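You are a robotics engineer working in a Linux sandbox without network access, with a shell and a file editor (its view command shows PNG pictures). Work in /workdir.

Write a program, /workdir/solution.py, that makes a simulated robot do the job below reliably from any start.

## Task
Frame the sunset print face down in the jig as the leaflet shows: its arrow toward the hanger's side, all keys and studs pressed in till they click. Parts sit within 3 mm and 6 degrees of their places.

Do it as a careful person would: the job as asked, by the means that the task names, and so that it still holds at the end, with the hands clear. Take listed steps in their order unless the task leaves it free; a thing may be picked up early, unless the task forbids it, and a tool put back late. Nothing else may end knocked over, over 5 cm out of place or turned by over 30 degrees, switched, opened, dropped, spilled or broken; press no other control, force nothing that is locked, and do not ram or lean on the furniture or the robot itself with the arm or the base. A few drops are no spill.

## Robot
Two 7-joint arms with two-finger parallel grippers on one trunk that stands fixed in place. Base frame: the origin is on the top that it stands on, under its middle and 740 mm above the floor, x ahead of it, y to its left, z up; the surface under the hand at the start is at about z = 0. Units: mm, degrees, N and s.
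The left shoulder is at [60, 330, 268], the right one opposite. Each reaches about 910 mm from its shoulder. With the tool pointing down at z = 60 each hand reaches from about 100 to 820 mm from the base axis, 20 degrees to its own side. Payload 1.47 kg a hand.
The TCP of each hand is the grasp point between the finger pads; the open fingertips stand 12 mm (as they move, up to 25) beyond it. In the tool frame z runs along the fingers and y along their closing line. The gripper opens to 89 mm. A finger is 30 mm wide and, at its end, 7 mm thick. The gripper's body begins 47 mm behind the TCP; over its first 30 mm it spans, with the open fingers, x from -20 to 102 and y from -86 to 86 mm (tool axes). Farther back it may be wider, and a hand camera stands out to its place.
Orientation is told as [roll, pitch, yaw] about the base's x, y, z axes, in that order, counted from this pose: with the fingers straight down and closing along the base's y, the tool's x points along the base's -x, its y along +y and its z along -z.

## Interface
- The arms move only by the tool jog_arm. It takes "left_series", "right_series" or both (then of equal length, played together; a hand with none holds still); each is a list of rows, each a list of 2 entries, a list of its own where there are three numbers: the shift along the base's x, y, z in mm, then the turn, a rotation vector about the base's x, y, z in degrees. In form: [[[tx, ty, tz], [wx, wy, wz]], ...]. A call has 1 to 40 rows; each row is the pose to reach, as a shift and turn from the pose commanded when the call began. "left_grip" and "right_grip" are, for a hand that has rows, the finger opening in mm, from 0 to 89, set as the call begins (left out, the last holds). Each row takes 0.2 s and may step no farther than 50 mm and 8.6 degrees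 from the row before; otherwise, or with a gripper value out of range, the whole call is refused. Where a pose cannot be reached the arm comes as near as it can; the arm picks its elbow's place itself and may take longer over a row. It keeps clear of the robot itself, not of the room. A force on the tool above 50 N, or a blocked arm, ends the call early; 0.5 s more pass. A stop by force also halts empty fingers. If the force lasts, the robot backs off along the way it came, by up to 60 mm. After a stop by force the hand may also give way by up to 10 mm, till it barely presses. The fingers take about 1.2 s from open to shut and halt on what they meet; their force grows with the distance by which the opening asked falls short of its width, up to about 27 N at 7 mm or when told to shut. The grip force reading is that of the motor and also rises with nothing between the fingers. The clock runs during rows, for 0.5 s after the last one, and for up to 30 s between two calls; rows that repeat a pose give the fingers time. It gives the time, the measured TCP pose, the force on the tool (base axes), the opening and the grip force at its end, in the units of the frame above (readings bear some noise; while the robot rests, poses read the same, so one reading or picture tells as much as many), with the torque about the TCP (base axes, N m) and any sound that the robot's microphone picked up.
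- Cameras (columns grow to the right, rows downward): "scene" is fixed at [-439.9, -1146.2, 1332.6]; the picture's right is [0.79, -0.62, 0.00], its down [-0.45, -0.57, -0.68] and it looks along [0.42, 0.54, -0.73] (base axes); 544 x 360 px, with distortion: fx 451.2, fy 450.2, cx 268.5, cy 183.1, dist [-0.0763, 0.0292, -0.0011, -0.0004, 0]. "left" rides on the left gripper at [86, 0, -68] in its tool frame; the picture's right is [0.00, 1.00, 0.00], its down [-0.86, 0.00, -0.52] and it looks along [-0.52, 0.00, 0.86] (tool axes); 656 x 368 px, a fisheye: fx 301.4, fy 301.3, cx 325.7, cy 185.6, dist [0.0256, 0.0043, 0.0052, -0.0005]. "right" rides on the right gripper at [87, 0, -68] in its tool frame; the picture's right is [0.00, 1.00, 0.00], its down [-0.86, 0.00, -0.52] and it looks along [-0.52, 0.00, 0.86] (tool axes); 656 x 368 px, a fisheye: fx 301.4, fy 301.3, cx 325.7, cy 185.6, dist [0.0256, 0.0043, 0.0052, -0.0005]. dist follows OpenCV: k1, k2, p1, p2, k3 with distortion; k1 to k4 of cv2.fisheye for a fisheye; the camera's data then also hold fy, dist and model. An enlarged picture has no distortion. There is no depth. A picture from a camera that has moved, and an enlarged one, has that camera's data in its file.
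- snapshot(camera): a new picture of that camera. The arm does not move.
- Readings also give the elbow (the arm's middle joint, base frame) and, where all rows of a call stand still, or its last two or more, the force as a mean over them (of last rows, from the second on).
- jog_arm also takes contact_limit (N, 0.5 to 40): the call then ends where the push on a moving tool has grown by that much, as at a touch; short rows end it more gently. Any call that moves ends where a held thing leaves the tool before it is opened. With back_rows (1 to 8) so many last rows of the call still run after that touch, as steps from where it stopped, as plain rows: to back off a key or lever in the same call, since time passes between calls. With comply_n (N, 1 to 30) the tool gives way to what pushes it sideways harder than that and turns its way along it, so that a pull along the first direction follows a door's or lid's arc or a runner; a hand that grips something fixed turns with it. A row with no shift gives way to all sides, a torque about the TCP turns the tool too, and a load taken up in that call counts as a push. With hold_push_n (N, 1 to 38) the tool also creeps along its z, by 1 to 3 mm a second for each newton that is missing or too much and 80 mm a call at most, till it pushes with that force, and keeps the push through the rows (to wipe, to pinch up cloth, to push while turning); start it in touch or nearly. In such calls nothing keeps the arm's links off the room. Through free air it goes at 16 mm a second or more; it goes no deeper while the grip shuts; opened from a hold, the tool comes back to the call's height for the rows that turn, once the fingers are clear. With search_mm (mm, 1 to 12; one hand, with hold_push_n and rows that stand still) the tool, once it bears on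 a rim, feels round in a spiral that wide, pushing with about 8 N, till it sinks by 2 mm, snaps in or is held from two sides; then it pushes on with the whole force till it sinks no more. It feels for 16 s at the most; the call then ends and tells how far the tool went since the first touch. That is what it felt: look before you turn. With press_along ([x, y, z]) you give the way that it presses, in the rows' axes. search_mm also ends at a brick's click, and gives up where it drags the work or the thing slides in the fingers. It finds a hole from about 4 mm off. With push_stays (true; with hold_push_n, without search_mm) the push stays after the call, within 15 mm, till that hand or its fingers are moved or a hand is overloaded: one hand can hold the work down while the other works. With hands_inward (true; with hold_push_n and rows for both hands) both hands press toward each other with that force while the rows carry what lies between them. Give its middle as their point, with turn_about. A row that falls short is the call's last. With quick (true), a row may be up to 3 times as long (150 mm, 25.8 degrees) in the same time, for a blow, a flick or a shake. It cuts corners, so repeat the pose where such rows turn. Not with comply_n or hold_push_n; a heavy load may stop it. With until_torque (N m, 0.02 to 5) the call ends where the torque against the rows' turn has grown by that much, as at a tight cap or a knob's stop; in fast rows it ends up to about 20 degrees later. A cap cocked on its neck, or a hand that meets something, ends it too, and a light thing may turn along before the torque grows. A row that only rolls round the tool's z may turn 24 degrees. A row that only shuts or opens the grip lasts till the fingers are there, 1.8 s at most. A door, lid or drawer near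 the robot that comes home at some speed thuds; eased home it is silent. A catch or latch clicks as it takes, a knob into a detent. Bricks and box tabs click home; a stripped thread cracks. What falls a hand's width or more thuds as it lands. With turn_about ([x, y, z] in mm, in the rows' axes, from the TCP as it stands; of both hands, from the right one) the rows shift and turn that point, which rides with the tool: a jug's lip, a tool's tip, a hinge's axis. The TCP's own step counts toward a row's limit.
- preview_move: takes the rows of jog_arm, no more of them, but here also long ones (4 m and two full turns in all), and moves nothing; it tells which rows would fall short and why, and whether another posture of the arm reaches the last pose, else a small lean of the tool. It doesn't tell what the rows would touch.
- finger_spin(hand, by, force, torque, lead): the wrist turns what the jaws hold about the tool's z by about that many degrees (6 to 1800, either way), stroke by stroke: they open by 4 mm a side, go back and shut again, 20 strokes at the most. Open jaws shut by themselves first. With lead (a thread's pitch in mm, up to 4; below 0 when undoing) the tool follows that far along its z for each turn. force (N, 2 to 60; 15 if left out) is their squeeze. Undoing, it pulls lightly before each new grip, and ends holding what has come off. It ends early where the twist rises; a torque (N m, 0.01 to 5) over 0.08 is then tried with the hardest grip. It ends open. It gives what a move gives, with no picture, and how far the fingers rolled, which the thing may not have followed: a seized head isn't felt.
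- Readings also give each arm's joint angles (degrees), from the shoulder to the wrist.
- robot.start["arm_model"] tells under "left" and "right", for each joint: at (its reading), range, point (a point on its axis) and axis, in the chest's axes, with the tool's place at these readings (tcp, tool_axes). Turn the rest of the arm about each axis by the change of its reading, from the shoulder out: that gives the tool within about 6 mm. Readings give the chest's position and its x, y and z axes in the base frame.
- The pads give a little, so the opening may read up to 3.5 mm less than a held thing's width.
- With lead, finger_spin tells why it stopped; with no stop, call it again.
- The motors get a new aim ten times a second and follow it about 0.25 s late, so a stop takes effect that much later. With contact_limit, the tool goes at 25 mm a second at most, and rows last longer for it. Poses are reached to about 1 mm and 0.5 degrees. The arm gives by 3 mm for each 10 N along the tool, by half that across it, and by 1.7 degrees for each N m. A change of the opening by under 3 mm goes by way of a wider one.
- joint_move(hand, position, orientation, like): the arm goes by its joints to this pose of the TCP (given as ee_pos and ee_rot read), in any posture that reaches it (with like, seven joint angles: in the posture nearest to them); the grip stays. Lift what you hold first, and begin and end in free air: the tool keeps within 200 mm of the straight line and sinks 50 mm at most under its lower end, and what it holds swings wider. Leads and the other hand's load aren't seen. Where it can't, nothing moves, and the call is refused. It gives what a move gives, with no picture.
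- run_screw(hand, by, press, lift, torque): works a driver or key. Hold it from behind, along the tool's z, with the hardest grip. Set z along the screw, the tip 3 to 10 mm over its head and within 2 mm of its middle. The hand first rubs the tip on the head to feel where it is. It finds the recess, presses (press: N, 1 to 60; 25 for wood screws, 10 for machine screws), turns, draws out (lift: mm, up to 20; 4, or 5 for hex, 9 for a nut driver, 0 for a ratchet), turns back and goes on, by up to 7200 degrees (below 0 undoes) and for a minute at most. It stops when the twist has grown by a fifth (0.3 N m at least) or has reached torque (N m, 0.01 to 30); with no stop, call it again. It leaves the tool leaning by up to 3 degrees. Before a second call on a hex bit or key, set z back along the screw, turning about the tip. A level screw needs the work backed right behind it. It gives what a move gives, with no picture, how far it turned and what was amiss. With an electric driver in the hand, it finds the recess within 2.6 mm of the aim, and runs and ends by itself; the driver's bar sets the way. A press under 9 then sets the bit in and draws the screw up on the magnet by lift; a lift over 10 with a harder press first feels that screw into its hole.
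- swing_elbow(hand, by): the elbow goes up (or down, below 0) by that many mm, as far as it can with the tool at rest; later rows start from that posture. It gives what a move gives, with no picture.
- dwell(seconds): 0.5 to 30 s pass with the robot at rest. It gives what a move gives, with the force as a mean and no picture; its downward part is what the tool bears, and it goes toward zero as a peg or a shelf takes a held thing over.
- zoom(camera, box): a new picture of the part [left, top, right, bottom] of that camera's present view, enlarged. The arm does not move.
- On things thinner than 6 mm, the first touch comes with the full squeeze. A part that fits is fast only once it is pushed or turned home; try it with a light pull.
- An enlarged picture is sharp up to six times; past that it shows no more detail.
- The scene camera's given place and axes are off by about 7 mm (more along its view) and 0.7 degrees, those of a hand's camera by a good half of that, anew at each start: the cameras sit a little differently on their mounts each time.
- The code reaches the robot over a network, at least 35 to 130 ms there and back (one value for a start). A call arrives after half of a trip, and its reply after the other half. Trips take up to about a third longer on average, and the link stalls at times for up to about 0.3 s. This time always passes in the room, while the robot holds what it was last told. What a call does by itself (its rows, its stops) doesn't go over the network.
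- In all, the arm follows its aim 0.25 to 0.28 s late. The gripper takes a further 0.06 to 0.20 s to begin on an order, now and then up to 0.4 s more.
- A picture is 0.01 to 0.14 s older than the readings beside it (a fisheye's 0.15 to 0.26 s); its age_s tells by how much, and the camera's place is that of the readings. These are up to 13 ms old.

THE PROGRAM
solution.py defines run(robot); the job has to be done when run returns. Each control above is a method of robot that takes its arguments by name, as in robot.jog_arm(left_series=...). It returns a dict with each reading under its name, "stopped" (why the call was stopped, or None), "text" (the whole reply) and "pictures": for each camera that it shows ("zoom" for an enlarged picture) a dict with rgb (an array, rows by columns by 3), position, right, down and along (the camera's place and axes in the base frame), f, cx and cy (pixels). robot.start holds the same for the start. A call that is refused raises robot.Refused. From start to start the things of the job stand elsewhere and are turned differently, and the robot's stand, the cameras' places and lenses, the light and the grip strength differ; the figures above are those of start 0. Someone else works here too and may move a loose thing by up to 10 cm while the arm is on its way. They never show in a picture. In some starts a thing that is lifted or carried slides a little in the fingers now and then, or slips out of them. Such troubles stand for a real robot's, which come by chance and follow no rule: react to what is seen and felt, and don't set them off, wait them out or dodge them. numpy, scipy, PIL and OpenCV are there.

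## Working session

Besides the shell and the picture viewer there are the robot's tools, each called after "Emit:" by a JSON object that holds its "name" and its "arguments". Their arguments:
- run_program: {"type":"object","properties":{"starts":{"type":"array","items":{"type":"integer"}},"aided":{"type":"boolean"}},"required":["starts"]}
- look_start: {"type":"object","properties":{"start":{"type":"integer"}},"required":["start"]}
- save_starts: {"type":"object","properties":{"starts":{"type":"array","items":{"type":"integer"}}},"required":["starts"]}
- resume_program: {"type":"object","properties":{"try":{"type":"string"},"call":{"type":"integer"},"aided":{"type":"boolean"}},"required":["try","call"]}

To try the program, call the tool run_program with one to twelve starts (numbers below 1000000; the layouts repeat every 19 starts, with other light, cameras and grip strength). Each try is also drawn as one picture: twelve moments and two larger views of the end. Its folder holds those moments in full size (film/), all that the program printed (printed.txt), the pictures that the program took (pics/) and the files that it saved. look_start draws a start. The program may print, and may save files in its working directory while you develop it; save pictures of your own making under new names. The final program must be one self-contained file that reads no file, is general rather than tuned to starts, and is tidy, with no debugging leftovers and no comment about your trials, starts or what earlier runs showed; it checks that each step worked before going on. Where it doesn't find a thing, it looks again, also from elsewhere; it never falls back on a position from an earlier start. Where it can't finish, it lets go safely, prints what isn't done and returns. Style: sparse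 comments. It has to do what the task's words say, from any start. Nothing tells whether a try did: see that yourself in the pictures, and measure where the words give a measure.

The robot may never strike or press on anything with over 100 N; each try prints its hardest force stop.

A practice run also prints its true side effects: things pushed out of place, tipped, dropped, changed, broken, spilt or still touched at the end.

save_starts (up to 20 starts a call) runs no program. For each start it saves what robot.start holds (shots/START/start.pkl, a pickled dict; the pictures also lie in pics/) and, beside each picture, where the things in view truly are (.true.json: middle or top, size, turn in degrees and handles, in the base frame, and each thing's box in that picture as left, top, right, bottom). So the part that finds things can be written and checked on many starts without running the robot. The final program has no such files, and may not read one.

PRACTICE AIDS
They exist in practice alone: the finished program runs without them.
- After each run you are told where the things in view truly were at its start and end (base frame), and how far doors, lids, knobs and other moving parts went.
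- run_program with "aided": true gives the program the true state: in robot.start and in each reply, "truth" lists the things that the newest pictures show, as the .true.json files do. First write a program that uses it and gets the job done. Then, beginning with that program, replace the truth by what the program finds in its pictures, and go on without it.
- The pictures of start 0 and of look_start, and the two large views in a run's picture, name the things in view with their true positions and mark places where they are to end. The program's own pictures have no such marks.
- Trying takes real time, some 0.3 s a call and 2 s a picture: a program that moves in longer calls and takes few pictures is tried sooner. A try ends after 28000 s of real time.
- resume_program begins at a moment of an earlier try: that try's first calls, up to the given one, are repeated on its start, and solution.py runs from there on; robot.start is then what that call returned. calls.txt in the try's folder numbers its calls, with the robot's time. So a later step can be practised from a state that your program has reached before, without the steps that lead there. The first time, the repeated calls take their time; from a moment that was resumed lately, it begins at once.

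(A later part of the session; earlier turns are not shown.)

```bash
cd /workdir && ls && wc -l src/* dev/* && cat dev/build.sh
```

```text
dev
pics
runs
shots
solution.py
src
start0
    87 src/a_base.py
   206 src/b_shapes.py
   166 src/c_vision.py
   238 src/d_find.py
   146 src/e_hand.py
   183 src/f_bench.py
   187 src/g_plan.py
   441 src/h_job.py
     4 dev/build.sh
   100 dev/exp1.py
    27 dev/exp2.py
    83 dev/exp3.py
    68 dev/gather.py
    55 dev/lib0.py
    25 dev/log.py
    10 dev/mont.py
    59 dev/off.py
    35 dev/params.py
    35 dev/trace.py
  2155 total
#!/bin/bash
cd /workdir
if [ "$1" = final ]; then cat src/*.py > solution.py; else cat src/*.py dev/log.py dev/trace.py "$@" > solution.py; fi
python3 -c "import runpy; runpy.run_path('/workdir/solution.py')" && wc -l solution.py; rm -f log.txt
```

```bash
cd /workdir && cat src/a_base.py src/b_shapes.py src/e_hand.py
```

```text
"""Assembles the panorama frame in its jig, in the order of the leaflet."""
import functools
import itertools
from collections import namedtuple

import cv2
import numpy as np
from scipy.optimize import linprog
from scipy.spatial import ConvexHull
from scipy.spatial.transform import Rotation

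inv = np.linalg.inv
norm = np.linalg.norm


class Trouble(Exception):
    """A step did not work."""


class Slip(Trouble):
    """The part has left the fingers."""


class Lost(Exception):
    """The job cannot be finished."""


# ---------------------------------------------------------------- poses

def pose(p=(0, 0, 0), yaw=0.0, pitch=0.0, roll=0.0):
    T = np.eye(4)
    T[:3, :3] = Rotation.from_euler("xyz", [roll, pitch, yaw], degrees=True).as_matrix()
    T[:3, 3] = p
    return T


DOWN = pose(pitch=180)


def apply(T, points):
    return np.asarray(points, float) @ T[:3, :3].T + T[:3, 3]


def shifted(T, d):
    T = T.copy()
    T[:3, 3] += d
    return T


def raised(T, dz):
    return shifted(T, (0, 0, dz))


def nudged(T, step):
    """T shifted by step[:3] and turned about its own origin by step[3:] (degrees)."""
    T = shifted(T, step[:3])
    T[:3, :3] = Rotation.from_rotvec(step[3:], degrees=True).as_matrix() @ T[:3, :3]
    return T


def between(A, B):
    """The step that nudges A to B."""
    turn = Rotation.from_matrix(B[:3, :3] @ A[:3, :3].T).as_rotvec(degrees=True)
    return np.r_[B[:3, 3] - A[:3, 3], turn]


def wrap(angle):
    return (angle + 180.0) % 360.0 - 180.0


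def heading(v):
    return np.degrees(np.arctan2(v[1], v[0]))


def tilt(T):
    return np.degrees(np.arccos(np.clip(T[2, 2], -1, 1)))


def unit(v):
    return v / np.maximum(norm(v, axis=-1, keepdims=True), 1e-9)


def tool_angles(T):
    """Yaw, pitch and roll of a tool pose, as the robot counts them."""
    return Rotation.from_matrix((T @ DOWN)[:3, :3]).as_euler("xyz", degrees=True)[::-1]


# ---------------------------------------------------------------- shapes

def rectangle(x0, x1, y0, y1):
    return [(x0, y0), (x1, y0), (x1, y1), (x0, y1)]


def circle(x, y, r, n=24):
    return [(x + r * np.cos(a), y + r * np.sin(a)) for a in np.arange(n) * 2 * np.pi / n]


def prism(outline, *levels):
    return np.array([(x, y, z) for z in levels for x, y in outline], float)


def block(x0, x1, y0, y1, z0, z1):
    return prism(rectangle(x0, x1, y0, y1), z0, z1)


def rounded(corners, r):
    core = corners - r * np.sign(corners - corners.mean(0))
    ball = unit(np.array([v for v in itertools.product((-2, -1, 0, 1, 2), repeat=3) if any(v)], float))
    return (core[:, None] + r * ball).reshape(-1, 3)


def loop(outline, z):
    points = prism(outline, z)
    return list(zip(points, np.roll(points, -1, 0)))


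def posts(outline, z0, z1):
    return list(zip(prism(outline, z0), prism(outline, z1)))


def cage(outline, z0, z1):
    return loop(outline, z0) + loop(outline, z1) + posts(outline, z0, z1)


def along(edges, spacing):
    """Points spread along edges, with their directions."""
    points, ways = [np.zeros((0, 3))], [np.zeros((0, 3))]
    for a, b in edges:
        n = max(1, int(norm(b - a) / spacing))
        points.append(a + np.outer((np.arange(n) + 1) / (n + 1), b - a))
        ways.append(np.tile(unit(b - a), (n, 1)))
    return np.vstack(points), np.vstack(ways)


class Solid:
    """A convex body."""

    def __init__(self, points):
        hull = ConvexHull(points)
        self.corners = points[hull.vertices]
        self.planes = np.unique(hull.equations.round(5), axis=0)
        self.middle = (points.min(0) + points.max(0)) / 2
        self.radius = norm(points - self.middle, axis=1).max()

    def gap(self, points):
        return (points @ self.planes[:, :3].T + self.planes[:, 3]).max(1)

    def hides(self, points, eye, margin):
        rays = eye - points
        near = norm(np.cross(unit(rays), self.middle - points), axis=1) < self.radius + abs(margin)
        if near.any():
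            room = -(points[near] @ self.planes[:, :3].T + self.planes[:, 3] - margin)
            rate = rays[near] @ self.planes[:, :3].T + 1e-9
            enter = np.where(rate < 0, room / rate, 0).max(1)
            leave = np.where(rate > 0, room / rate, 1).min(1)
            near[near] = np.maximum(enter, 0) < np.minimum(leave, 1)
        return near


class Shape:
    """Convex solids, with the sharp edges and the smooth bodies whose outlines a camera sees."""

    def __init__(self, name, solids, edges=(), smooth=(), spacing=3.0):
        self.name, self.edges, self.smooth, self.spacing = name, edges, smooth, spacing
        self.solids = [Solid(s) for s in solids]
        self.corners = np.vstack([s.corners for s in self.solids])
        self.radius = norm(self.corners, axis=1).max()
        self.edge_points = along(edges, spacing)

    def hides(self, points, eye, margin):
        return np.any([s.hides(points, eye, margin) for s in self.solids], axis=0)

    def gap(self, points):
        return np.min([s.gap(points) for s in self.solids], axis=0)

    def box(self, T, margin):
        (x0, y0, z0), (x1, y1, z1) = self.corners.min(0), self.corners.max(0)
        return apply(T, block(x0 - margin, x1 + margin, y0 - margin, y1 + margin, z0, z1))

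    def outline(self, eye):
        """The edge points that are seen from eye, with their directions."""
        points, ways = self.edge_points
        for body in self.smooth:
            ahead = unit(body.mean(0) - eye)
            across = np.linalg.svd(ahead[None])[2][1:]
            flat = (body - eye) @ across.T / ((body - eye) @ ahead)[:, None]
            rim = body[cv2.convexHull(np.float32(flat * 1e3), returnPoints=False)[:, 0]]
            more = along([e for e in zip(rim, np.roll(rim, -1, 0)) if norm(e[1] - e[0]) > 0.8], self.spacing)
            points, ways = np.vstack([points, more[0]]), np.vstack([ways, more[1]])
        seen = ~self.hides(points, eye, -0.05)
        return points[seen], ways[seen]


def make_rail(name, length, holes=()):
    """x runs along the rail, y toward its lip."""
    tip = length / 2

    def corner(across, depth):
        return tip - 15.8 - (across + depth) / 2 ** 0.5, 2.8 + (across - depth) / 2 ** 0.5

    half = [(tip, -13), corner(-3.7, 0), corner(-7, 11.2), corner(7, 11.2), corner(3.7, 0), (tip - 25.9, 12.9)]
    top = half + [(-x, y) for x, y in half[::-1]]
    foot = [top[0], (tip - 31, 18), (31 - tip, 18), top[11]]
    solids = [prism(foot, -9, LIP - 9), prism([top[0], top[5], top[6], top[11]], -9, -3)]
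    for piece in (half[:3] + [(half[2][0] - 1, -13)], half[3:] + [(half[3][0] - 1, 12.9)],
                  [(-5, -13), (half[2][0], -13), half[2], half[3], (-5, half[3][1])],
                  rectangle(-5, half[3][0], -13, 12.9)):
        solids += [prism(piece, -9, 9) * (side, 1, 1) for side in (1, -1)]
    edges = loop(top, 9) + posts([top[0], top[11]], -9, 9) + loop(foot, -9) + loop(foot, LIP - 9)[1:2]
    for x in holes:
        edges += loop(circle(x, 7, 2.9, 16), 9)
    return Shape(name, solids, edges, spacing=2.0)


def make_key():
    wing = [(0, -3.3), (10.9, -6.2), (10.9, 6.2), (0, 3.3)]
    solids = [prism(wing, -6.4, 6.4) * (side, 1, 1) for side in (1, -1)] + [block(-10.9, 10.9, -3.3, 3.3, -6.4, 6.4)]
    return Shape("key", solids, cage(wing + [(-10.9, 6.2), (-10.9, -6.2)], -6.4, 6.4), spacing=1.2)


def make_stud():
    """The origin is in the middle of the head's straight side; the pin points down."""
    def lathed(profile, n):
        return np.vstack([prism(circle(0, 0, r, n), z) for r, z in profile])

    dome = [(11 * np.cos(a) ** 0.87, 3.5 + 3 * np.sin(a) ** 0.87) for a in np.radians([0, 12, 25, 40, 55, 70, 85])]
    head, pin = [(11, -3.5)] + dome, [(2.5, -3.5), (2.5, -PIN_END)]
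    return Shape("stud", [lathed(head, 16), lathed(pin, 8)], smooth=[lathed(head, 48), lathed(pin, 16)], spacing=1.2)


def make_sheet(name, thickness, marks=()):
    """The origin is in the middle of the top face; the arrow and the hanger lie toward y."""
    outline = rectangle(-78.15, 78.15, -28.15, 28.15)
    return Shape(name, [prism(outline, -thickness, 0)], loop(outline, 0) + loop(outline, -thickness) + list(marks))


def make_jig():
    """The origin is in the middle of the plate's top."""
    stops = [stop * (x, y, 1) for x in (1, -1) for y in (1, -1)
             for stop in (block(105.5, 117.3, 27.5, 67.3, 0, 6.9), block(77.5, 105.4, 55.5, 67.3, 0, 6.9))]
    bodies = [rounded(b, 1.7) for b in [block(-125, 125, -75, 75, -12, 0)] + stops]
    return Shape("jig", bodies, smooth=bodies, spacing=4.0)


MAT_TOP, JIG_TOP, LIP, RAIL_TOP, PIN_END = 9.0, 21.0, 5.0, 18.0, 14.0
ARROW = [(-32, 22), (-44.5, 0), (-36.7, 0), (-36.7, -21.5), (-27.3, -21.5), (-27.3, 0), (-19.5, 0)]

JIG, KEY, STUD = make_jig(), make_key(), make_stud()
LONG_RAIL, SHORT_RAIL = make_rail("long rail", 209.6, (-45, 45)), make_rail("short rail", 109.6)
PANE = make_sheet("pane", 2)
MOUNT = make_sheet("mount", 3, loop(rectangle(-67, 67, -17, 17), 0))
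PRINT = make_sheet("print", 3, loop(ARROW, 0) + loop(rectangle(-3.5, 58.8, -11.2, 11.2), 0))
BACKING = make_sheet("backing", 4, loop(rectangle(-22, 22, 12, 21), 2)[1:])
HANGER = Shape("hanger", [block(-22, 22, 12, 21, 0, 2)])
RAILS, SHEETS = (LONG_RAIL, SHORT_RAIL), (PANE, MOUNT, PRINT, BACKING)

# The parts' places in the jig, in the leaflet's order.
CORNERS = list(itertools.product((1, -1), repeat=2))
SLOTS = {
    LONG_RAIL: [pose(yaw=a) @ pose((0, -41.8, 9)) for a in (0, 180)],
    SHORT_RAIL: [pose(yaw=a) @ pose((0, -91.8, 9)) for a in (90, 270)],
    KEY: [pose((89 * x, 39 * y, 13.5), -45 * x * y) for x, y in CORNERS],
    PANE: [pose((0, 0, LIP + 2))],
    MOUNT: [pose((0, 0, LIP + 5))],
    PRINT: [pose((0, 0, LIP + 8))],
    BACKING: [pose((0, 0, LIP + 12))],
    STUD: [pose((45 * x, 34.8 * y, 21.7)) for x, y in CORNERS],
}
FRAME = Shape("frame", [apply(T, s.corners) for rail in RAILS for T in SLOTS[rail] for s in rail.solids],
              [apply(T, edge) for rail in RAILS for T in SLOTS[rail] for edge in rail.edges], spacing=2.0)

# The mat carries a wooden rack and four pairs of rests; the leaflet stands behind it.
RESTS = [pose((x, 250, MAT_TOP + 8), -90) for x in (-132, -44, 44, 132)]
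MAT = Shape("mat", [block(-175, 175, -350, 350, 0, MAT_TOP), block(-129, -101, -335.5, -150.5, 0, 21)]
            + [apply(rest, block(x - 4, x + 4, -22, 22, -8, 0)) for rest in RESTS for x in (-49, 49)],
            loop(rectangle(-175, 175, -350, 350), MAT_TOP), spacing=10.0)
LEAFLET = Shape("leaflet", [np.vstack([block(184, 370, -215, 215, 0, 8), block(325, 370, -215, 215, 270, 280)])])
STAND = Shape("stand", [prism(circle(0, 0, 50), 0, 330)]
              + [prism(circle(60, y, r), 0, top) for y in (330, -330) for r, top in ((62, 14), (50, 330))])

FINGER = Shape("finger", [block(-15, 15, 0, 7, -38, 0), block(-9, 9, 3, 13, -50, -12),
                          np.vstack([block(-14, 14, 3, 20, -50, -40), block(-14, 14, 3, 42, -85, -60)])])


def finger_reach(opening):
    """How far the fingertips stand beyond the TCP."""
    return np.interp(opening, (0, 14, 26, 40, 56, 70, 80, 89), (24.2, 25.2, 25.2, 24.0, 21.7, 18.5, 15.4, 12.0))


def fingers(tool, opening):
    return [(FINGER, tool @ pose(yaw=turn) @ pose((0, opening / 2, finger_reach(opening)))) for turn in (0, 180)]


# ---------------------------------------------------------------- the hands

class Hand:
    def __init__(self, robot, side):
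        self.robot, self.side, self.sign = robot, side, 1 if side == "left" else -1
        self.shoulder = np.array([60.0, 330 * self.sign, 0])
        self.clicked = False
        self.read(robot.start)
        self.aim, self.asked = self.tool, self.opening
        self.lens = robot.start["pictures"][side]
        self.mount = inv(self.tool) @ camera_pose(self.lens)
        self.grey = None

    def read(self, reply):
        roll, pitch, yaw = reply[f"{self.side}_ee_rot"]
        self.tool = pose(reply[f"{self.side}_ee_pos"], yaw, pitch, roll) @ DOWN
        self.opening, self.force = reply[f"{self.side}_opening"], np.array(reply[f"{self.side}_force"])
        self.wrist = self.sign * reply[f"{self.side}_joint angles"][6]
        self.text = reply["text"]
        self.clicked |= "heard" in self.text and ("snap" in self.text or "click" in self.text)

    def rows(self, poses):
        rows, turn = [], np.zeros(3)
        for step in (between(self.aim, T) for T in poses):
            turn = min(step[3:], step[3:] - 360 * unit(step[3:]), key=lambda v, last=turn: norm(v - last))
            rows.append([step[:3].tolist(), turn.tolist()])
        return rows

    def play(self, poses, grip=None, **options):
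        """Runs through the poses and tells whether the hand came to the last one."""
        if grip is not None and grip != self.asked:
            options[f"{self.side}_grip"] = self.asked = float(grip)
        while poses:
            part = list(itertools.takewhile(lambda T: norm(between(self.aim, T)[3:]) < 150, poses[:40]))
            reply = self.robot.jog_arm(**{f"{self.side}_series": self.rows(part)}, **options)
            self.read(reply)
            move = between(self.aim, part[-1])[:3]
            self.aim, poses = part[-1], poses[len(part):]
            options.pop(f"{self.side}_grip", None)
            miss = between(self.aim, self.tool)
            if "row's line" in self.text:
                self.aim = shifted(self.aim, unit(move) * (unit(move) @ miss[:3]))
                return False
            if reply["stopped"] or norm(miss) > 7:
                self.aim = self.tool
                if "left the tool" in self.text:
                    raise Slip("a part slipped out of the fingers")
                return False
        return True

    def learn(self, gain):
        """Takes part of what the resting hand is off by as a lasting offset of its aim."""
        miss = between(self.aim, self.tool)
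        self.aim = nudged(self.aim, np.r_[gain * miss[:3], (norm(miss[3:]) > 0.55) * 0.7 * miss[3:]])

    def twist(self, T):
        """How far the wrist is turned from the middle of its range at a pose."""
        return wrap(tool_angles(T)[0] - heading(T[:3, 3] - self.shoulder) - 180)

    def strain(self, T):
        """How awkward a pose near the table is for this arm."""
        wrist = norm((apply(T, (0, 0, -247)) - self.shoulder)[:2])
        if not 165 < wrist < 800 or abs(self.twist(T)) > 168:
            return np.inf
        return max(0, 210 - wrist) / 12 + max(0, wrist - 560) / 60 + (self.twist(T) / 125) ** 4

    def way(self, A, B, step=42.0):
        """Poses from A to B that keep off the arm's own base and within the wrist's range."""
        ends = np.array([T[:3, 3] - self.shoulder for T in (A, B)])
        angles = np.array([[self.twist(T), *tool_angles(T)[1:]] for T in (A, B)])
        if A is self.aim:
            angles[0, 0] = self.wrist + wrap(angles[0, 0] - self.wrist)
        nearest = min(230, *norm(ends[:, :2], axis=1))
        for count in itertools.count(1 + int(max(norm(ends[1] - ends[0]) / step, norm(between(A, B)[3:]) / 8))):
            poses = [A]
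            for t in np.arange(1, count + 1) / count:
                p, (twist, pitch, roll) = (1 - t, t) @ ends, (1 - t, t) @ angles
                p[:2] *= max(1.0, nearest / norm(p[:2]))
                poses.append(pose(p + self.shoulder, twist + heading(p) + 180, pitch, roll) @ DOWN)
            steps = np.array([between(*pair) for pair in zip(poses, poses[1:])])
            if norm(steps[:, :3], axis=1).max() < 49 and norm(steps[:, 3:], axis=1).max() < 8:
                return poses[1:]

    def legs(self, stops, step=42.0):
        return [self.way(*pair, step) for pair in zip([self.aim, *stops], stops)]

    def reaches(self, stops):
        poses = [T for leg in self.legs(stops) for T in leg[::-4][::-1]]
        try:
            reply = self.robot.preview_move(**{f"{self.side}_series": self.rows(poses)})
        except self.robot.Refused:
            return False
        return "fall short" not in reply["text"]

    def go(self, *stops, grip=None, step=42.0, rest=2):
        poses = [T for leg in self.legs(stops, step) for T in leg + leg[-1:]][:-1]
        last = between(stops[-1], ([self.aim] + poses)[-2])
        poses[-1:] = [nudged(stops[-1], last * share) for share in (0.3, 0.08, 0.02)[:3 * rest]] + [stops[-1]] * (1 + rest)
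        if not self.play(poses, grip):
            raise Trouble(f"the {self.side} hand was held up on its way")

    def line(self, target, step):
        move = between(self.aim, target)
        count = 1 + int(max(norm(move[:3]) / step, norm(move[3:]) / 5))
        return [nudged(self.aim, move * k / count) for k in range(1, count + 1)]

    def settle(self, target, tolerance=0.4):
        """Corrects the hand's place in free air till it reads within the tolerance."""
        for attempt in range(12):
            if not self.play(self.line(target, 5)):
                raise Trouble(f"the {self.side} hand was held up")
            if norm(between(self.tool, target)[:3] * (1, 1, 0.4)) < tolerance + 0.025 * attempt:
                return
            self.learn(0.35)

    def rise(self, height):
        self.play(self.line(raised(self.aim, 6), 4) + [raised(self.aim, z) for z in np.linspace(12, height, 3)] + [raised(self.aim, height)])
        if norm(between(self.aim, self.tool)) > 2.5:
            self.learn(1.0)

    def feel(self, target, limit, step=3.0):
        """Goes straight to a pose and tells whether it came there without a touch."""
        return self.play(self.line(target, step), contact_limit=limit)

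    def grip(self, opening):
        self.play([self.aim], opening)

    def zoom(self, box):
        picture = self.robot.zoom(camera=self.side, box=[int(v) for v in box])["pictures"]["zoom"]
        return View(picture, self)

    def look(self, points):
        """A picture that takes in the points as far as it can."""
        q = apply(inv(self.tool @ self.mount), points)
        angle = np.arctan2(norm(q[:, :2], axis=1), q[:, 2])[:, None]
        uv = unit(q[:, :2]) * angle * (1 + self.lens["dist"][0] * angle ** 2) * self.lens["f"] + (self.lens["cx"], self.lens["cy"])
        size = np.array(self.lens["rgb"].shape[1::-1])
        half = int(np.clip(np.ptp(uv, axis=0).max() / 2 + 6, 30, size[1] / 2))
        middle = np.int32(np.clip((uv.min(0) + uv.max(0)) / 2, half, size - half))
        return self.zoom([*(middle - half), *(middle + half)])

    def viewpoint(self, point, distance, twist, pitch=0.0):
        T = pose(yaw=heading(point - self.shoulder) + 180 + twist, pitch=pitch) @ DOWN
        return shifted(T, point - apply(T, self.mount[:3, 3] + distance * unit(np.array([-0.4, 0, 1]))))
```

```bash
cd /workdir && cat src/g_plan.py
```

```text
# ---------------------------------------------------------------- planning grips and ways

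# A way to take a part: frames whose y is the closing line, the width between the pads, points of the gripped face,
# the share of them that a pad should cover, places along the part, and shifts of the pad's lowest corner from there.
Jaws = namedtuple("Jaws", "frames width face cover places shifts cost")
# Where a part may be let go, from how far above at most, and the slot that this is for.
Goal = namedtuple("Goal", "T fall cost slot")
Plan = namedtuple("Plan", "cost hand grip width margin goal")


def grid(xs, zs):
    return np.array([(x, 0, z) for x in xs for z in zs], float)


def face(xs, z0, z1):
    return grid(xs, np.linspace(z0, z1, 15)[1::2])


def turned(*angles):
    return [pose(yaw=angle) for angle in angles]


ACROSS = turned(0, 180)
ANYWHERE, OVER_LIP = grid(np.arange(-15, 16, 1.5), np.arange(-24, 7, 1.2)), grid([0], range(-1, 6))
JAWS = {
    LONG_RAIL: [Jaws(ACROSS, 26, face(range(-75, 76, 2), -4, 9), 0.14, (0, 18, -18, 36, -36), OVER_LIP, 0)],
    SHORT_RAIL: [Jaws(ACROSS, 26, face(range(-28, 29, 2), -4, 9), 0.37, (0, 9, -9, 22, -22), OVER_LIP, 0)],
    KEY: [Jaws(turned(90, 270), 22, face(range(-6, 7, 2), -6.4, 6.4), 0.5, (0,), ANYWHERE, 0),
          Jaws(ACROSS, 12.6, face((-11, 11), -6.4, 6.4), 0.5, (0,), ANYWHERE, 2.5),
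          Jaws([pose(roll=90) @ T for T in ACROSS], 13, face(range(-10, 11, 2), -5, 5), 0.5, (0,), ANYWHERE, 0)],
    STUD: [Jaws(turned(*range(0, 360, 30)), 21.6, face((0,), -3.5, 3.5), 0.78, (0,), ANYWHERE, 0)],
    **{sheet: [Jaws(ACROSS, 56.4, face(range(-78, 79, 2), sheet.corners[:, 2].min(), 0), 0.19, (0, 20, -20, 40, -40),
                    grid([0], np.arange(-10, 0, 0.25)), 0)] for sheet in SHEETS},
}


def cloud(x0, x1, y0, y1, z0, z1, step):
    """Points on the front and the two x sides of a block in the tool's frame."""
    axes = [np.linspace(a, b, 2 + int((b - a) / step)) for a, b in ((x0, x1), (y0, y1), (z0, z1))]
    points = np.stack(np.meshgrid(*axes), -1).reshape(-1, 3)
    return points[np.isin(points[:, 0], (x0, x1)) | (points[:, 2] == z1)]


@functools.cache
def finger_cloud(width, margin):
    """The room that the fingers take as each closes by the margin on a width."""
    inner, outer = width / 2, width / 2 + margin
    side = np.vstack([cloud(-15, 15, inner, outer + 7, -38, 0, 4.5), cloud(-9, 9, outer + 10, outer + 13, -38, -12, 5)])
    return np.vstack([side, side * (1, -1, 1)]) + (0, 0, finger_reach(width))


@functools.cache
def hand_cloud(width, margin):
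    outer, tip = width / 2 + margin, finger_reach(width)
    return np.vstack([finger_cloud(width, margin), cloud(-16, 16, -outer - 22, outer + 22, tip - 55, tip - 38, 9),
                      cloud(-22, 22, -outer - 45, outer + 45, -77, tip - 55, 10), cloud(20, 106, -34, 34, -105, -50, 10),
                      cloud(-45, 45, -52, 52, -170, -75, 12), cloud(-50, 50, -50, 50, -290, -170, 25)])


def leaning(T):
    """What a tool's lean costs; toward its camera it can lean least."""
    away, sideways = np.degrees(np.arcsin(np.clip(T[2, :2], -1, 1)))
    if T[2, 2] > 0 or not -30 < away < 66 or abs(sideways) > 36:
        return np.inf
    return (tilt(T @ DOWN) / 15) ** 1.5


def grips(thing, relief):
    """For each attitude of the tool on a thing: the shifts from there at which the fingers have room."""
    for jaws in JAWS[thing.shape]:
        for frame, lean, place in itertools.product(jaws.frames, range(-180, 180, 9), jaws.places):
            attitude = pose((place, 0, 15 * abs(np.sin(np.radians(lean)))), pitch=lean) @ DOWN
            grip = frame @ attitude @ pose((0, 0, -finger_reach(jaws.width)))
            tool = thing.T @ grip
            if leaning(tool) == np.inf or (thing.shape in SOLES and abs(lean) > 36):
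                continue
            shifts = jaws.shifts @ attitude[:3, :3]
            on_pad = apply(inv(attitude), jaws.face) - shifts[:, None]
            inside = np.minimum(15 - abs(on_pad[..., 0]), -on_pad[..., 2])
            cover = np.clip(inside / 4 + 0.5, 0, 1).mean(1) / jaws.cover
            costs = jaws.cost + leaning(tool) + 10 * np.maximum(0, 1 - cover) + 0.07 * abs(on_pad[..., 0].mean(1))
            firm = cover > (0.35 if thing.shape in SOLES else 0.6)
            shifts, costs, margins = shifts[firm], costs[firm], np.array([8, 5, 2.5])
            lifts = np.array([relief.lift(apply(tool, finger_cloud(jaws.width, m) + shifts[:, None])) for m in margins])
            tight = np.where(lifts < 0.3, np.maximum(0, lifts + 1.5), np.inf) + [[0], [0.6], [2]]
            free = tight.min(0) < np.inf
            if free.any():
                yield grip, jaws.width, shifts[free], (costs + tight.min(0))[free], margins[tight.argmin(0)][free]


def slot_goals(shape, slots, jig):
    """Sheets go in with one end first."""
    goals = []
    for slot in slots:
        if shape in SHEETS:
            poses = [pose(yaw=turn) @ pose((78 * end, 0, RAIL_TOP - 3), pitch=8 * end) @ pose((-78 * end, 0, np.ptp(shape.corners[:, 2])))
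                     for turn in ((0, 180) if shape in (PANE, MOUNT) else (0,)) for end in (1, -1)]
        elif shape is KEY:
            poses = [slot @ pose(yaw=turn, roll=roll) for turn in (0, 180) for roll in (0, 180)]
        else:
            poses = [slot @ pose(yaw=turn) for turn in (range(0, 360, 90) if shape is STUD else (0,))]
        goals += [Goal(jig @ T, 1.2 if shape in SHEETS else 3 if shape in RAILS else 7.8, 0, slot) for T in poses]
    return goals


# Attitudes in which a part may be put down on the mat, each with a cost for what it leaves to be done.
PUT_DOWN = {
    KEY: [(pose(pitch=pitch, roll=roll + flip), cost) for flip in (0, 180)
          for pitch, roll, cost in ((0, 0, 0), (15, 0, 2), (-15, 0, 2), (0, 15, 2), (0, -15, 2), (0, 90, 20))],
    STUD: [(pose(pitch=pitch) @ pose(yaw=turn), cost) for turn in range(0, 360, 30) for pitch, cost in ((35, 1), (51, 0), (90, 20))],
}


def mat_goals(shape, grip, spots, relief):
    goals = []
    for attitude, cost in PUT_DOWN.get(shape, [(pose(), 0)]):
        if abs((attitude @ grip)[2, 1]) < 0.15 and leaning(attitude @ grip) < np.inf:
            for (rank, spot), yaw in itertools.product(enumerate(spots), range(0, 360, 45)):
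                T = pose(spot, yaw) @ resting_on(shape, attitude, MAT_TOP)
                if relief.lift(apply(T, SOLES[shape] * (1.05, 1.2, 1) if shape in SOLES else shape.corners)) < 1:
                    goals.append(Goal(T, 9, 9 + cost + rank, None))
    return goals


def release_height(goal, grip, width, relief, shifts=np.zeros((1, 3))):
    """How far above a goal the fingers have room to open."""
    return np.maximum(0.3, relief.lift(apply(goal.T @ grip, finger_cloud(width, 4.5) + shifts[:, None])) + 0.8)


def placing_costs(goal, grip, width, relief, shifts=np.zeros((1, 3))):
    cost = goal.cost + (1.0 if goal.slot is None else 1.5) * leaning(goal.T @ grip)
    if cost == np.inf:
        return np.full(len(shifts), cost)
    up = release_height(goal, grip, width, relief, shifts)
    return np.where(up < goal.fall, cost + 0.4 * up, np.inf)


def plans(thing, hands, relief, goals_for):
    """Ways to take a thing and to bring it to a goal, the easiest first."""
    found = []
    for attitude, width, shifts, costs, margins in grips(thing, relief):
        able = [hand for hand in hands if hand.strain(thing.T @ attitude) < np.inf]
        for goal in goals_for(attitude) if able else ():
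            total = costs + placing_costs(goal, attitude, width, relief, shifts)
            k = total.argmin()
            grip = attitude @ pose(shifts[k])
            tools = thing.T @ grip, raised(goal.T, goal.fall) @ grip
            if total[k] < np.inf and all(relief.lift(apply(T, hand_cloud(width, m))) < 0.4 for T, m in zip(tools, (margins[k], 4.5))):
                found += [Plan(total[k] + sum(map(hand.strain, tools)) + 1.5 * hands.index(hand), hand, grip, width, margins[k], goal)
                          for hand in able]
    return sorted((plan for plan in found if plan.cost < np.inf), key=lambda plan: plan.cost)


def route(hand, A, B, relief, points):
    """Stops from A to B on which the points, given in the tool's frame, pass over everything."""
    def pulled(T, by):
        inward = np.array([290 - T[0, 3], np.clip(T[1, 3], -200, 200) - T[1, 3], 0])
        return [shifted(T, unit(inward) * by)] if by else []

    def level_for(T):
        placed = apply(T, points)
        return T[2, 3] + max(relief.lift(placed), 30 - placed[:, 2].min()) + 13

    options = []
    for first, last in sorted(itertools.product((0, 70, 140), repeat=2), key=sum):
        stops = [A, *pulled(A, first), *pulled(B, last), B]
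        poses = [A] + [T for pair in zip(stops, stops[1:]) for T in hand.way(*pair, 15)]
        level = max(map(level_for, poses))
        cramped = sum(hand.strain(T) == np.inf for T in poses)
        options.append((level + 0.2 * (first + last) + 20 * cramped, level, stops))
        if not cramped and level < max(level_for(A), level_for(B)) + 25:
            break
    _, level, stops = min(options, key=lambda option: option[0])
    return [raised(T, max(0, level - T[2, 3])) for T in stops] + [B]


def squared(held, planned):
    """A measured pose in the hand, with the gripped faces flat on the pads as planned."""
    limits = np.array([9, 0.4, 9, 0, 20, 0])
    return nudged(planned, np.clip(between(planned, held), -limits, limits))


def laden(shape, held, width):
    body = SOLES[shape][::3] if shape in SOLES else shape.corners
    return np.vstack([hand_cloud(width, 0), apply(held, body)])
```

```bash
cd /workdir && cat src/h_job.py
```

```text
# ---------------------------------------------------------------- the job

def sits_in(thing, slot):
    """Whether a part is so nearly in its slot that a fingertip can do the rest."""
    T = inv(slot) @ thing.T
    aside, above, turn = norm(T[:2, 3]), T[2, 3], abs(heading(T[:3, 0]))
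    if thing.shape in RAILS:
        return aside < 2.5 and abs(above) < 5 and turn < 2
    if thing.shape in (KEY, PANE, MOUNT):
        turn = min(turn, 180 - turn)
    if thing.shape in SHEETS:
        return aside < 6 and above < 16 and turn < 4
    return aside < 3 and above < 9 and abs(T[2, 2]) > 0.9 and (turn < 12 or thing.shape is STUD)


def hover_height(shape):
    return 26 if shape in RAILS else 16 if shape in SHEETS else 22


class Job:
    def __init__(self, robot):
        self.robot = robot
        self.hand, self.idle = Hand(robot, "left"), Hand(robot, "right")
        self.bench = self.jammed = None
        self.load = self.held = self.width = self.first_sight = None
        self.surveys = 0

    # ------------------------------------------------------------ getting about

    def room_taken(self, opening=0):
        if self.load:
            return laden(self.load.shape, self.held, self.width)
        return hand_cloud(20, 5 * np.ceil(max(opening, self.hand.opening, 20) / 10) - 10)

    def route_to(self, T, opening=0):
        return route(self.hand, self.hand.aim, T, Relief(self.bench.things() if self.bench else []), self.room_taken(opening))

    def travel(self, T, **options):
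        self.hand.go(*self.route_to(T, options.get("grip", 0)), step=30 if self.load else 42, **options)

    def park(self):
        self.travel(pose((230, 580 * self.hand.sign, 280), 180 + 30 * self.hand.sign) @ DOWN, rest=0)

    def use(self, hand):
        if hand is not self.hand:
            self.park()
            self.hand, self.idle = hand, self.hand

    # ------------------------------------------------------------ looking

    def overview(self):
        """Pictures of the whole table from both hands, from other places each time."""
        if self.surveys == 6:
            raise Lost("it was not found on the table")
        dx, dy, turn = ((0, 0, 0), (-25, 60, 12), (20, -60, -12))[self.surveys % 3]
        self.surveys += 1
        views = []
        for hand in (self.hand, self.idle):
            self.use(hand)
            for x, z, pitch in ((430, 360, 7), (290, 340, 0)):
                self.travel(pose((x + dx, (200 + dy) * hand.sign, z), 180 + turn * hand.sign, pitch) @ DOWN, grip=89)
                views += [hand.zoom(box) for box in ((110, 0, 346, 236), (306, 0, 542, 236))]
            if not self.bench:
                learn_grey(hand, views[-4:])
        return views

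    def calibrate(self):
        hand, jig, views = self.hand, self.bench.jig, []
        corner = min(apply(jig, prism(rectangle(-92, 92, -45, 45), 45)), key=lambda p: norm(p - hand.shoulder - (200, 0, 0)))
        stands = [pose(jig[:3, 3] + (-40, y * hand.sign, 210), 180) for y in (150, -150)]
        stands += [pose(corner, heading(corner - hand.shoulder) + 180 + twist) for twist in (-88, 88)]
        for T in stands:
            self.travel(T @ DOWN)
            views.append(hand.look(JIG.box(jig, 8)))
        mount, jig, share = calibrate(hand, jig, views)
        if share < 0.6:
            raise Trouble("the jig does not look the same from all sides")
        hand.mount, self.bench.jig = mount, jig

    def prepare(self):
        for hand in (self.hand, self.idle):
            hand.go(pose((420, 330 * hand.sign, 340), 180) @ DOWN, rest=0)
        self.use(self.idle)
        while True:
            try:
                views = self.overview()
                self.bench = Bench(views)
                for hand in (self.hand, self.idle):
                    self.use(hand)
                    self.calibrate()
                self.bench.mat = find_mat(views)
                return self.bench.review(views)
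            except Trouble:
                self.hand.rise(40)

    def survey(self):
        views = self.overview()
        self.bench.find_jig(views)
        self.bench.loose = []
        self.bench.review(views)

    def watch(self, points, distance):
        """Two views of the points from different sides."""
        middle, views = points.mean(0), []
        if not self.load and norm(middle - self.hand.shoulder) > max(560, norm(middle - self.idle.shoulder)):
            self.use(self.idle)
        hand, relief = self.hand, Relief(self.bench.things())
        stands = [hand.viewpoint(middle, distance, twist * np.sign(hand.wrist + 0.01), pitch)
                  for pitch in (0, -18, 18) for twist in (55, -55, 25, -25, 95, -95, 0, 140, -140)]
        for T in stands:
            eye = apply(T, hand.mount[:3, 3])
            if (len(views) < 2 and all(unit(eye - middle) @ unit(view.camera[:3, 3] - middle) < 0.95 for view in views)
                    and not any(shape.hides(apply(inv(at), [middle]), apply(inv(at), eye), 0) for shape, at in self.bench.tall())
                    and hand.strain(T) < np.inf and relief.lift(apply(T, self.room_taken(89))) < -10
                    and hand.reaches(self.route_to(T, 89))):
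                self.travel(T, grip=0 if self.load else 89)
                views.append(hand.look(points))
                views[-1].blockers += [(self.load.shape, hand.tool @ self.held)] if self.load else []
        if not views:
            raise Trouble("there is no place to look from")
        return views

    def look_round(self, point):
        bench = self.bench
        views = self.watch(point * (1, 1, 0) + block(-135, 135, -135, 135, 10, 20), 290)
        seen = [view for view in views if view.shows(apply(bench.jig, PATCHES[JIG][0][1])).mean() > 0.2]
        if seen:
            jig, share = fit(JIG, bench.jig, seen, reach=6, others=bench.parts())
            if share < 0.35:
                bench.find_jig(self.watch(JIG.box(bench.jig, 100), 340))
            elif norm(between(bench.jig, jig)) > 1.5:
                bench.jig = jig
        bench.review(views, self.load and self.load.shape)

    def inspect(self, thing):
        """Finds out from close by how a thing lies."""
        thing.failures += 1
        views = self.watch(thing.shape.box(thing.T, 22), 170 + thing.shape.radius * 0.8)
        self.bench.loose.remove(thing)
        found = [other for other in self.bench.review(views) if norm(other.place - thing.place) < 25]
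        for other in found:
            other.sure = True
        if not found:
            raise Trouble(f"the {thing.shape.name} is not where it was")

    # ------------------------------------------------------------ taking

    def goals_for(self, thing, slots, relief, spot_count):
        in_jig, spots = slot_goals(thing.shape, slots, self.bench.jig), self.bench.free_spots(thing)[:spot_count]
        return lambda grip: in_jig + mat_goals(thing.shape, grip, spots, relief)

    def approach(self, tool):
        """Poses over a grip: to look from, and to come down from between the fingers."""
        out = unit((0, 0, 1) - tool[:3, 1] * tool[2, 1])
        return shifted(tool, out * 20 + (0, 0, 25)), shifted(tool, out * 20)

    def choose_plan(self, thing, slots):
        relief, everything = Relief(self.bench.things(thing)), Relief(self.bench.things())
        for spot_count, limit in ((0, 10), (1, np.inf), (3, np.inf)):
            found = plans(thing, [self.hand, self.idle], relief, self.goals_for(thing, slots, relief, spot_count))
            found, refused = [plan for plan in found if plan.cost < limit], []
            for _ in range(12):
                found = [plan for plan in found if not any(
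                    plan.hand is hand and norm(between(T, end @ plan.grip) / (2, 2, 2, 1, 1, 3)) < 8
                    for hand, T in refused[-1:] for end in (thing.T, plan.goal.T))]
                if not found:
                    break
                plan = min(found, key=lambda plan: plan.cost + 4 * bool(refused and plan.hand is not self.hand))
                self.use(plan.hand)
                hand, take, put = plan.hand, thing.T @ plan.grip, plan.goal.T @ plan.grip
                there = route(hand, hand.aim, self.approach(take)[0], everything, self.room_taken(plan.width + 16)) + [take]
                on = route(hand, take, raised(put, 22), relief, laden(thing.shape, inv(plan.grip), plan.width))
                if not hand.reaches(there):
                    refused.append((hand, take))
                elif not hand.reaches(there + on):
                    refused.append((hand, put))
                else:
                    return plan
        return None

    def in_fingers(self, view, guesses, enough):
        """Fits the load, which can only slide and turn between the pads."""
        tool = self.hand.tool
        T, share = seek(self.load.shape, [tool @ guess for guess in guesses], [view], enough,
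                        slack=(5, 1, 5, 0.5, 8, 0.5), reach=2, axes=tool[:3, :3])
        return inv(tool) @ T, share

    def pick(self, thing, slots):
        thing.failures += 1
        if thing.shape is STUD and abs(thing.T[2, 2]) < 0.99:
            thing.T = thing.T @ pose(yaw=heading(thing.T[2]))
        plan = self.choose_plan(thing, slots)
        if not plan:
            return
        hand, shape, others = plan.hand, thing.shape, self.bench.opaque(thing)
        self.travel(self.approach(thing.T @ plan.grip)[0], grip=plan.width + 2 * plan.margin)
        score, T = recheck(thing, [hand.look(shape.box(thing.T, 10))], others)
        if score < 0.4:
            thing.sure = False
            raise Trouble(f"the {shape.name} is not as it was")
        thing.T, take = T, T @ plan.grip

        hand.play(hand.line(self.approach(take)[1], 10))
        if not hand.feel(take, 4) and norm(between(hand.tool, take)[:3]) > 2.5:
            thing.sure = False
            raise Trouble("a finger met something")
        hand.settle(take, 0.5)
        hand.grip(0)
        hand.play([hand.aim] * 2)
        if abs(hand.opening - plan.width) > 3.5:
            thing.sure = False
            hand.grip(plan.width + 2 * plan.margin)
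            raise Trouble(f"the fingers did not close on the {shape.name}")

        view = hand.look(shape.box(T, 10))
        score, T = recheck(thing, [view], others)
        self.bench.loose.remove(thing)
        self.load, self.width, self.jammed = Thing(shape, T), plan.width, None
        self.held = squared(inv(hand.tool) @ (T if score > 0.4 else thing.T), inv(plan.grip))
        self.first_sight = self.held, *self.in_fingers(view, [self.held], 0)
        hand.rise(20)

    # ------------------------------------------------------------ placing

    def check_load(self, view):
        """Follows the load if it has slid since it was taken."""
        held, seen, share = self.first_sight
        turn = 4 if self.load.shape in SOLES else 14
        steps = [(0, 0, 0), (0, 3, 0), (0, 0, 1), (0, 0, -1), (4, 0, 0), (-4, 0, 0), (0, 6, 0), (0, 3, 2), (0, 3, -2)]
        now, now_share = self.in_fingers(view, [nudged(seen, np.array([x, 0, z, 0, a * turn, 0])) for x, z, a in steps], 0.8 * share)
        if now_share < 0.45 * share:
            raise Trouble(f"the {self.load.shape.name} has moved in the fingers")
        slide = between(seen, now)
        slide[:3] *= norm(slide[:3]) > 0.8
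        slide[3:] *= norm(slide[3:]) > turn / 5
        self.held = nudged(held, slide)

    def let_go(self, T, sure):
        self.hand.grip(self.width + 9)
        self.bench.loose.append(Thing(self.load.shape, T, sure))
        self.load = None
        self.hand.play([self.hand.aim] * (1 if sure else 5))
        self.hand.rise(25)

    def deliver(self, stage):
        hand, shape, relief = self.hand, self.load.shape, Relief(self.bench.things())
        slots = self.bench.open_slots(shape) if shape is stage and self.load.failures < 2 else []
        self.load.failures += 1
        grip = inv(self.held)
        options = []
        for goal in self.goals_for(self.load, slots, relief, 3)(grip):
            tool = raised(goal.T, goal.fall) @ grip
            cost = placing_costs(goal._replace(fall=goal.fall + 1), grip, self.width, relief)[0] + hand.strain(tool)
            if cost < np.inf and relief.lift(apply(tool, hand_cloud(self.width, 4.5))) < 1.5:
                options.append((cost + abs(hand.twist(tool) - hand.wrist) / 200 + 20 * (goal.slot is None), goal))
        for _, goal in sorted(options, key=lambda option: option[0])[:30]:
            up = release_height(goal, grip, self.width, relief)[0]
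            hover = raised(goal.T @ grip, hover_height(shape))
            if hand.reaches(self.route_to(hover) + [raised(goal.T @ grip, up)]):
                self.travel(hover)
                return self.put_down(goal, relief) if goal.slot is None else self.insert(goal)
        self.lower_load()

    def lower_load(self):
        """Puts the load down right where it is."""
        lowest = apply(self.hand.aim, self.room_taken())[:, 2].min()
        self.hand.feel(raised(self.hand.aim, -lowest), 4, 5)
        self.let_go(self.hand.tool @ self.held, False)

    def put_down(self, goal, relief):
        grip = inv(self.held)
        self.hand.feel(raised(goal.T @ grip, release_height(goal, grip, self.width, relief)[0]), 3, 2)
        self.let_go(goal.T, False)

    def insert(self, goal):
        hand, shape, bench = self.hand, self.load.shape, self.bench
        view = hand.look(shape.box(raised(goal.T, hover_height(shape) / 2), 32))
        self.check_load(view)
        view.blockers.append((shape, hand.tool @ self.held))
        model, own = (JIG, (JIG,)) if shape in RAILS else (FRAME, RAILS)
        jig, share = fit(model, bench.jig, [view], (*LYING[:5], 1), others=[o for o in bench.opaque() if o[0] not in own])
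        if share < 0.3:
            raise Trouble("the jig is not where it was")
        up = release_height(goal, inv(self.held), self.width, Relief(bench.things()))[0]
        entry = jig @ inv(bench.jig) @ goal.T
        if model is JIG or norm(between(goal.T, entry)) > 2:
            bench.jig = jig
        try:
            (self.lay_in if shape in SOLES else self.plug_in)(entry, up)
        except Slip:
            pass
        self.let_go(jig @ goal.slot, True)

    def lay_in(self, entry, up):
        """Lowers a rail or a sheet's end a little aside of its place, and slides it home."""
        hand, shape = self.hand, self.load.shape
        x, y = entry[:3, :2].T * (1, 1, 0)
        if shape is LONG_RAIL:
            start, lead, home, height, retries = 1.5 * y, 1.5 * y, 0 * y, 9, (x, -x, 2 * x, -2 * x)
        elif shape is SHORT_RAIL:
            start, lead, home, height, retries = -3 * y, 0 * y, 0 * y, 9, (y, 2 * y)
        else:
            x *= -np.sign(entry[2, 0])
            start, lead, home, height, retries = -2 * x, -2 * x, x, 5, (0.8 * y, -0.8 * y, 1.6 * y, -1.6 * y)
        tool = entry @ inv(self.held)
        hand.play([shifted(raised(tool, hover_height(shape)), start)] * 2)
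        hand.feel(shifted(raised(tool, height), start), 3)
        if shape is SHORT_RAIL:
            hand.feel(raised(tool, height), 5, 1)
        for aside in (0, *retries):
            hand.settle(shifted(raised(tool, height), lead + aside), 0.35)
            hand.feel(shifted(raised(tool, up), lead + aside), 2 if shape in SHEETS else 3, 1)
            if hand.tool[2, 3] < tool[2, 3] + up + (1.5 if shape in SHEETS else 3):
                return hand.feel(shifted(hand.aim, home - lead), 3, 1)
        raise Trouble(f"the {shape.name} does not go in")

    def plug_in(self, entry, up):
        """Starts a key or stud in its hole."""
        hand, tool = self.hand, entry @ inv(self.held)
        for search in (2.5, 4):
            hand.settle(raised(tool, 13), 0.35)
            hand.clicked = False
            hand.feel(raised(tool, up), 5, 1)
            if hand.tool[2, 3] > tool[2, 3] + 9:
                hand.play([hand.aim] * 4, hold_push_n=8, search_mm=search)
            if hand.tool[2, 3] < tool[2, 3] + 9:
                return
            hand.rise(12)
        raise Trouble(f"the {self.load.shape.name} does not go in")

    def secure(self, thing, slot):
        """Feels whether a part lies all the way down, rubs it in if not, and presses keys and studs till they click."""
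        hand, shape, bench = self.hand, thing.shape, self.bench
        self.jammed, place = slot, bench.jig @ slot
        opening = 36 if shape is MOUNT else 0
        relief = Relief(bench.things(thing))
        tops = [place @ pose((0, 0, shape.corners[:, 2].max() + finger_reach(opening)), turn) @ DOWN
                for turn in range(0, 360, 180 if shape in SOLES else 30)]
        top = min(tops, key=lambda T: abs(hand.twist(T) - hand.wrist) / 30 + hand.strain(T)
                  + 100 * (relief.lift(apply(T, hand_cloud(opening, 0))) > 1))
        self.travel(raised(top, 14), grip=opening)

        def press(force, depth, step):
            hand.feel(raised(top, -depth), force, step)
            return hand.tool[2, 3] - top[2, 3]

        hand.settle(raised(top, 14), 0.8)
        for radius in (0, 1.2, 2.5, 4):
            if radius:
                turns = np.arange(1, 25) * np.pi / 6
                ring = [nudged(hand.aim, radius * np.array([np.cos(a), np.sin(a), 0, 0, 0, 0.7 * np.sin(1.5 * a)])) for a in turns]
                hand.play(ring + [hand.aim], hold_push_n=5)
                hand.rise(12)
                hand.learn(1.0)
            proud = press(2, 4, 1)
            for force in (5, 10, 20) if shape in (KEY, STUD) else ():
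                if -1.3 < proud < 9 and (proud > 1.3 or not hand.clicked):
                    proud = press(force, 16, 1)
            if proud < 1.3:
                break
        hand.rise(45)
        if abs(proud) > 1.3:
            thing.sure = False
            raise Trouble(f"the {shape.name} is not seated")
        if shape in RAILS:
            score, thing.T = recheck(Thing(shape, place), [hand.look(shape.box(place, 15))], bench.opaque(thing))
            if score < 0.35 or not sits_in(thing, place):
                thing.sure = False
                raise Trouble(f"the {shape.name} is out of place")
        bench.loose.remove(thing)
        bench.fitted.append((shape, slot))

    # ------------------------------------------------------------ the order of work

    def step(self, shape):
        bench, slots = self.bench, self.bench.open_slots(shape)
        if self.load:
            return self.deliver(shape)
        for thing, slot in itertools.product(bench.lying(shape), slots):
            if slot is not self.jammed and sits_in(thing, bench.jig @ slot):
                return self.secure(thing, slot)
        if not bench.lying(shape):
            return self.survey()

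        def on_jig(thing):
            return (abs(apply(inv(bench.jig), thing.place)[:2]) < (125, 75)).all()

        thing = min(bench.lying(shape) + [other for other in bench.loose if on_jig(other)],
                    key=lambda t: (t.failures, not on_jig(t), not t.sure, norm(t.place - bench.jig[:3, 3])))
        near = [other for other in bench.loose if other.failures < thing.failures - 1
                and thing.shape.gap(apply(inv(thing.T) @ other.T, other.shape.corners)).min() < 25]
        thing = near[0] if near else thing
        if not thing.sure:
            return self.inspect(thing)
        self.jammed = None
        self.pick(thing, slots[:2] if thing.shape is shape else [])

    def recover(self):
        hand = self.hand
        point = apply(hand.tool, (0, 0, 25))
        try:
            hand.rise(35)
            if self.load and hand.opening < self.width - 4:
                self.load = None
            self.look_round(point)
        except Slip:
            self.load = None
        except Trouble:
            hand.rise(35)

    def assemble(self):
        self.prepare()
        for shape in SLOTS:
            for _ in range(25 + 10 * len(SLOTS[shape])):
                try:
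                    self.step(shape)
                except (Trouble, self.robot.Refused) as trouble:
                    print(f"Looking again: {trouble}.")
                    self.recover()
                if not self.bench.open_slots(shape):
                    break
            else:
                raise Lost("it would not go into its place")

    def withdraw(self):
        for action in (lambda: self.load and self.lower_load(), lambda: self.hand.rise(30), self.park):
            try:
                action()
            except (Trouble, self.robot.Refused) as trouble:
                print(f"While withdrawing: {trouble}.")


def run(robot):
    job = Job(robot)
    try:
        job.assemble()
        print("The print is framed.")
    except (Lost, Trouble, robot.Refused) as reason:
        left = [shape.name for shape in SLOTS for _ in (job.bench.open_slots(shape) if job.bench else SLOTS[shape])]
        print(f"Not done: {', '.join(left)}. Stopped at the first of these, as {reason}.")
    job.withdraw()
```

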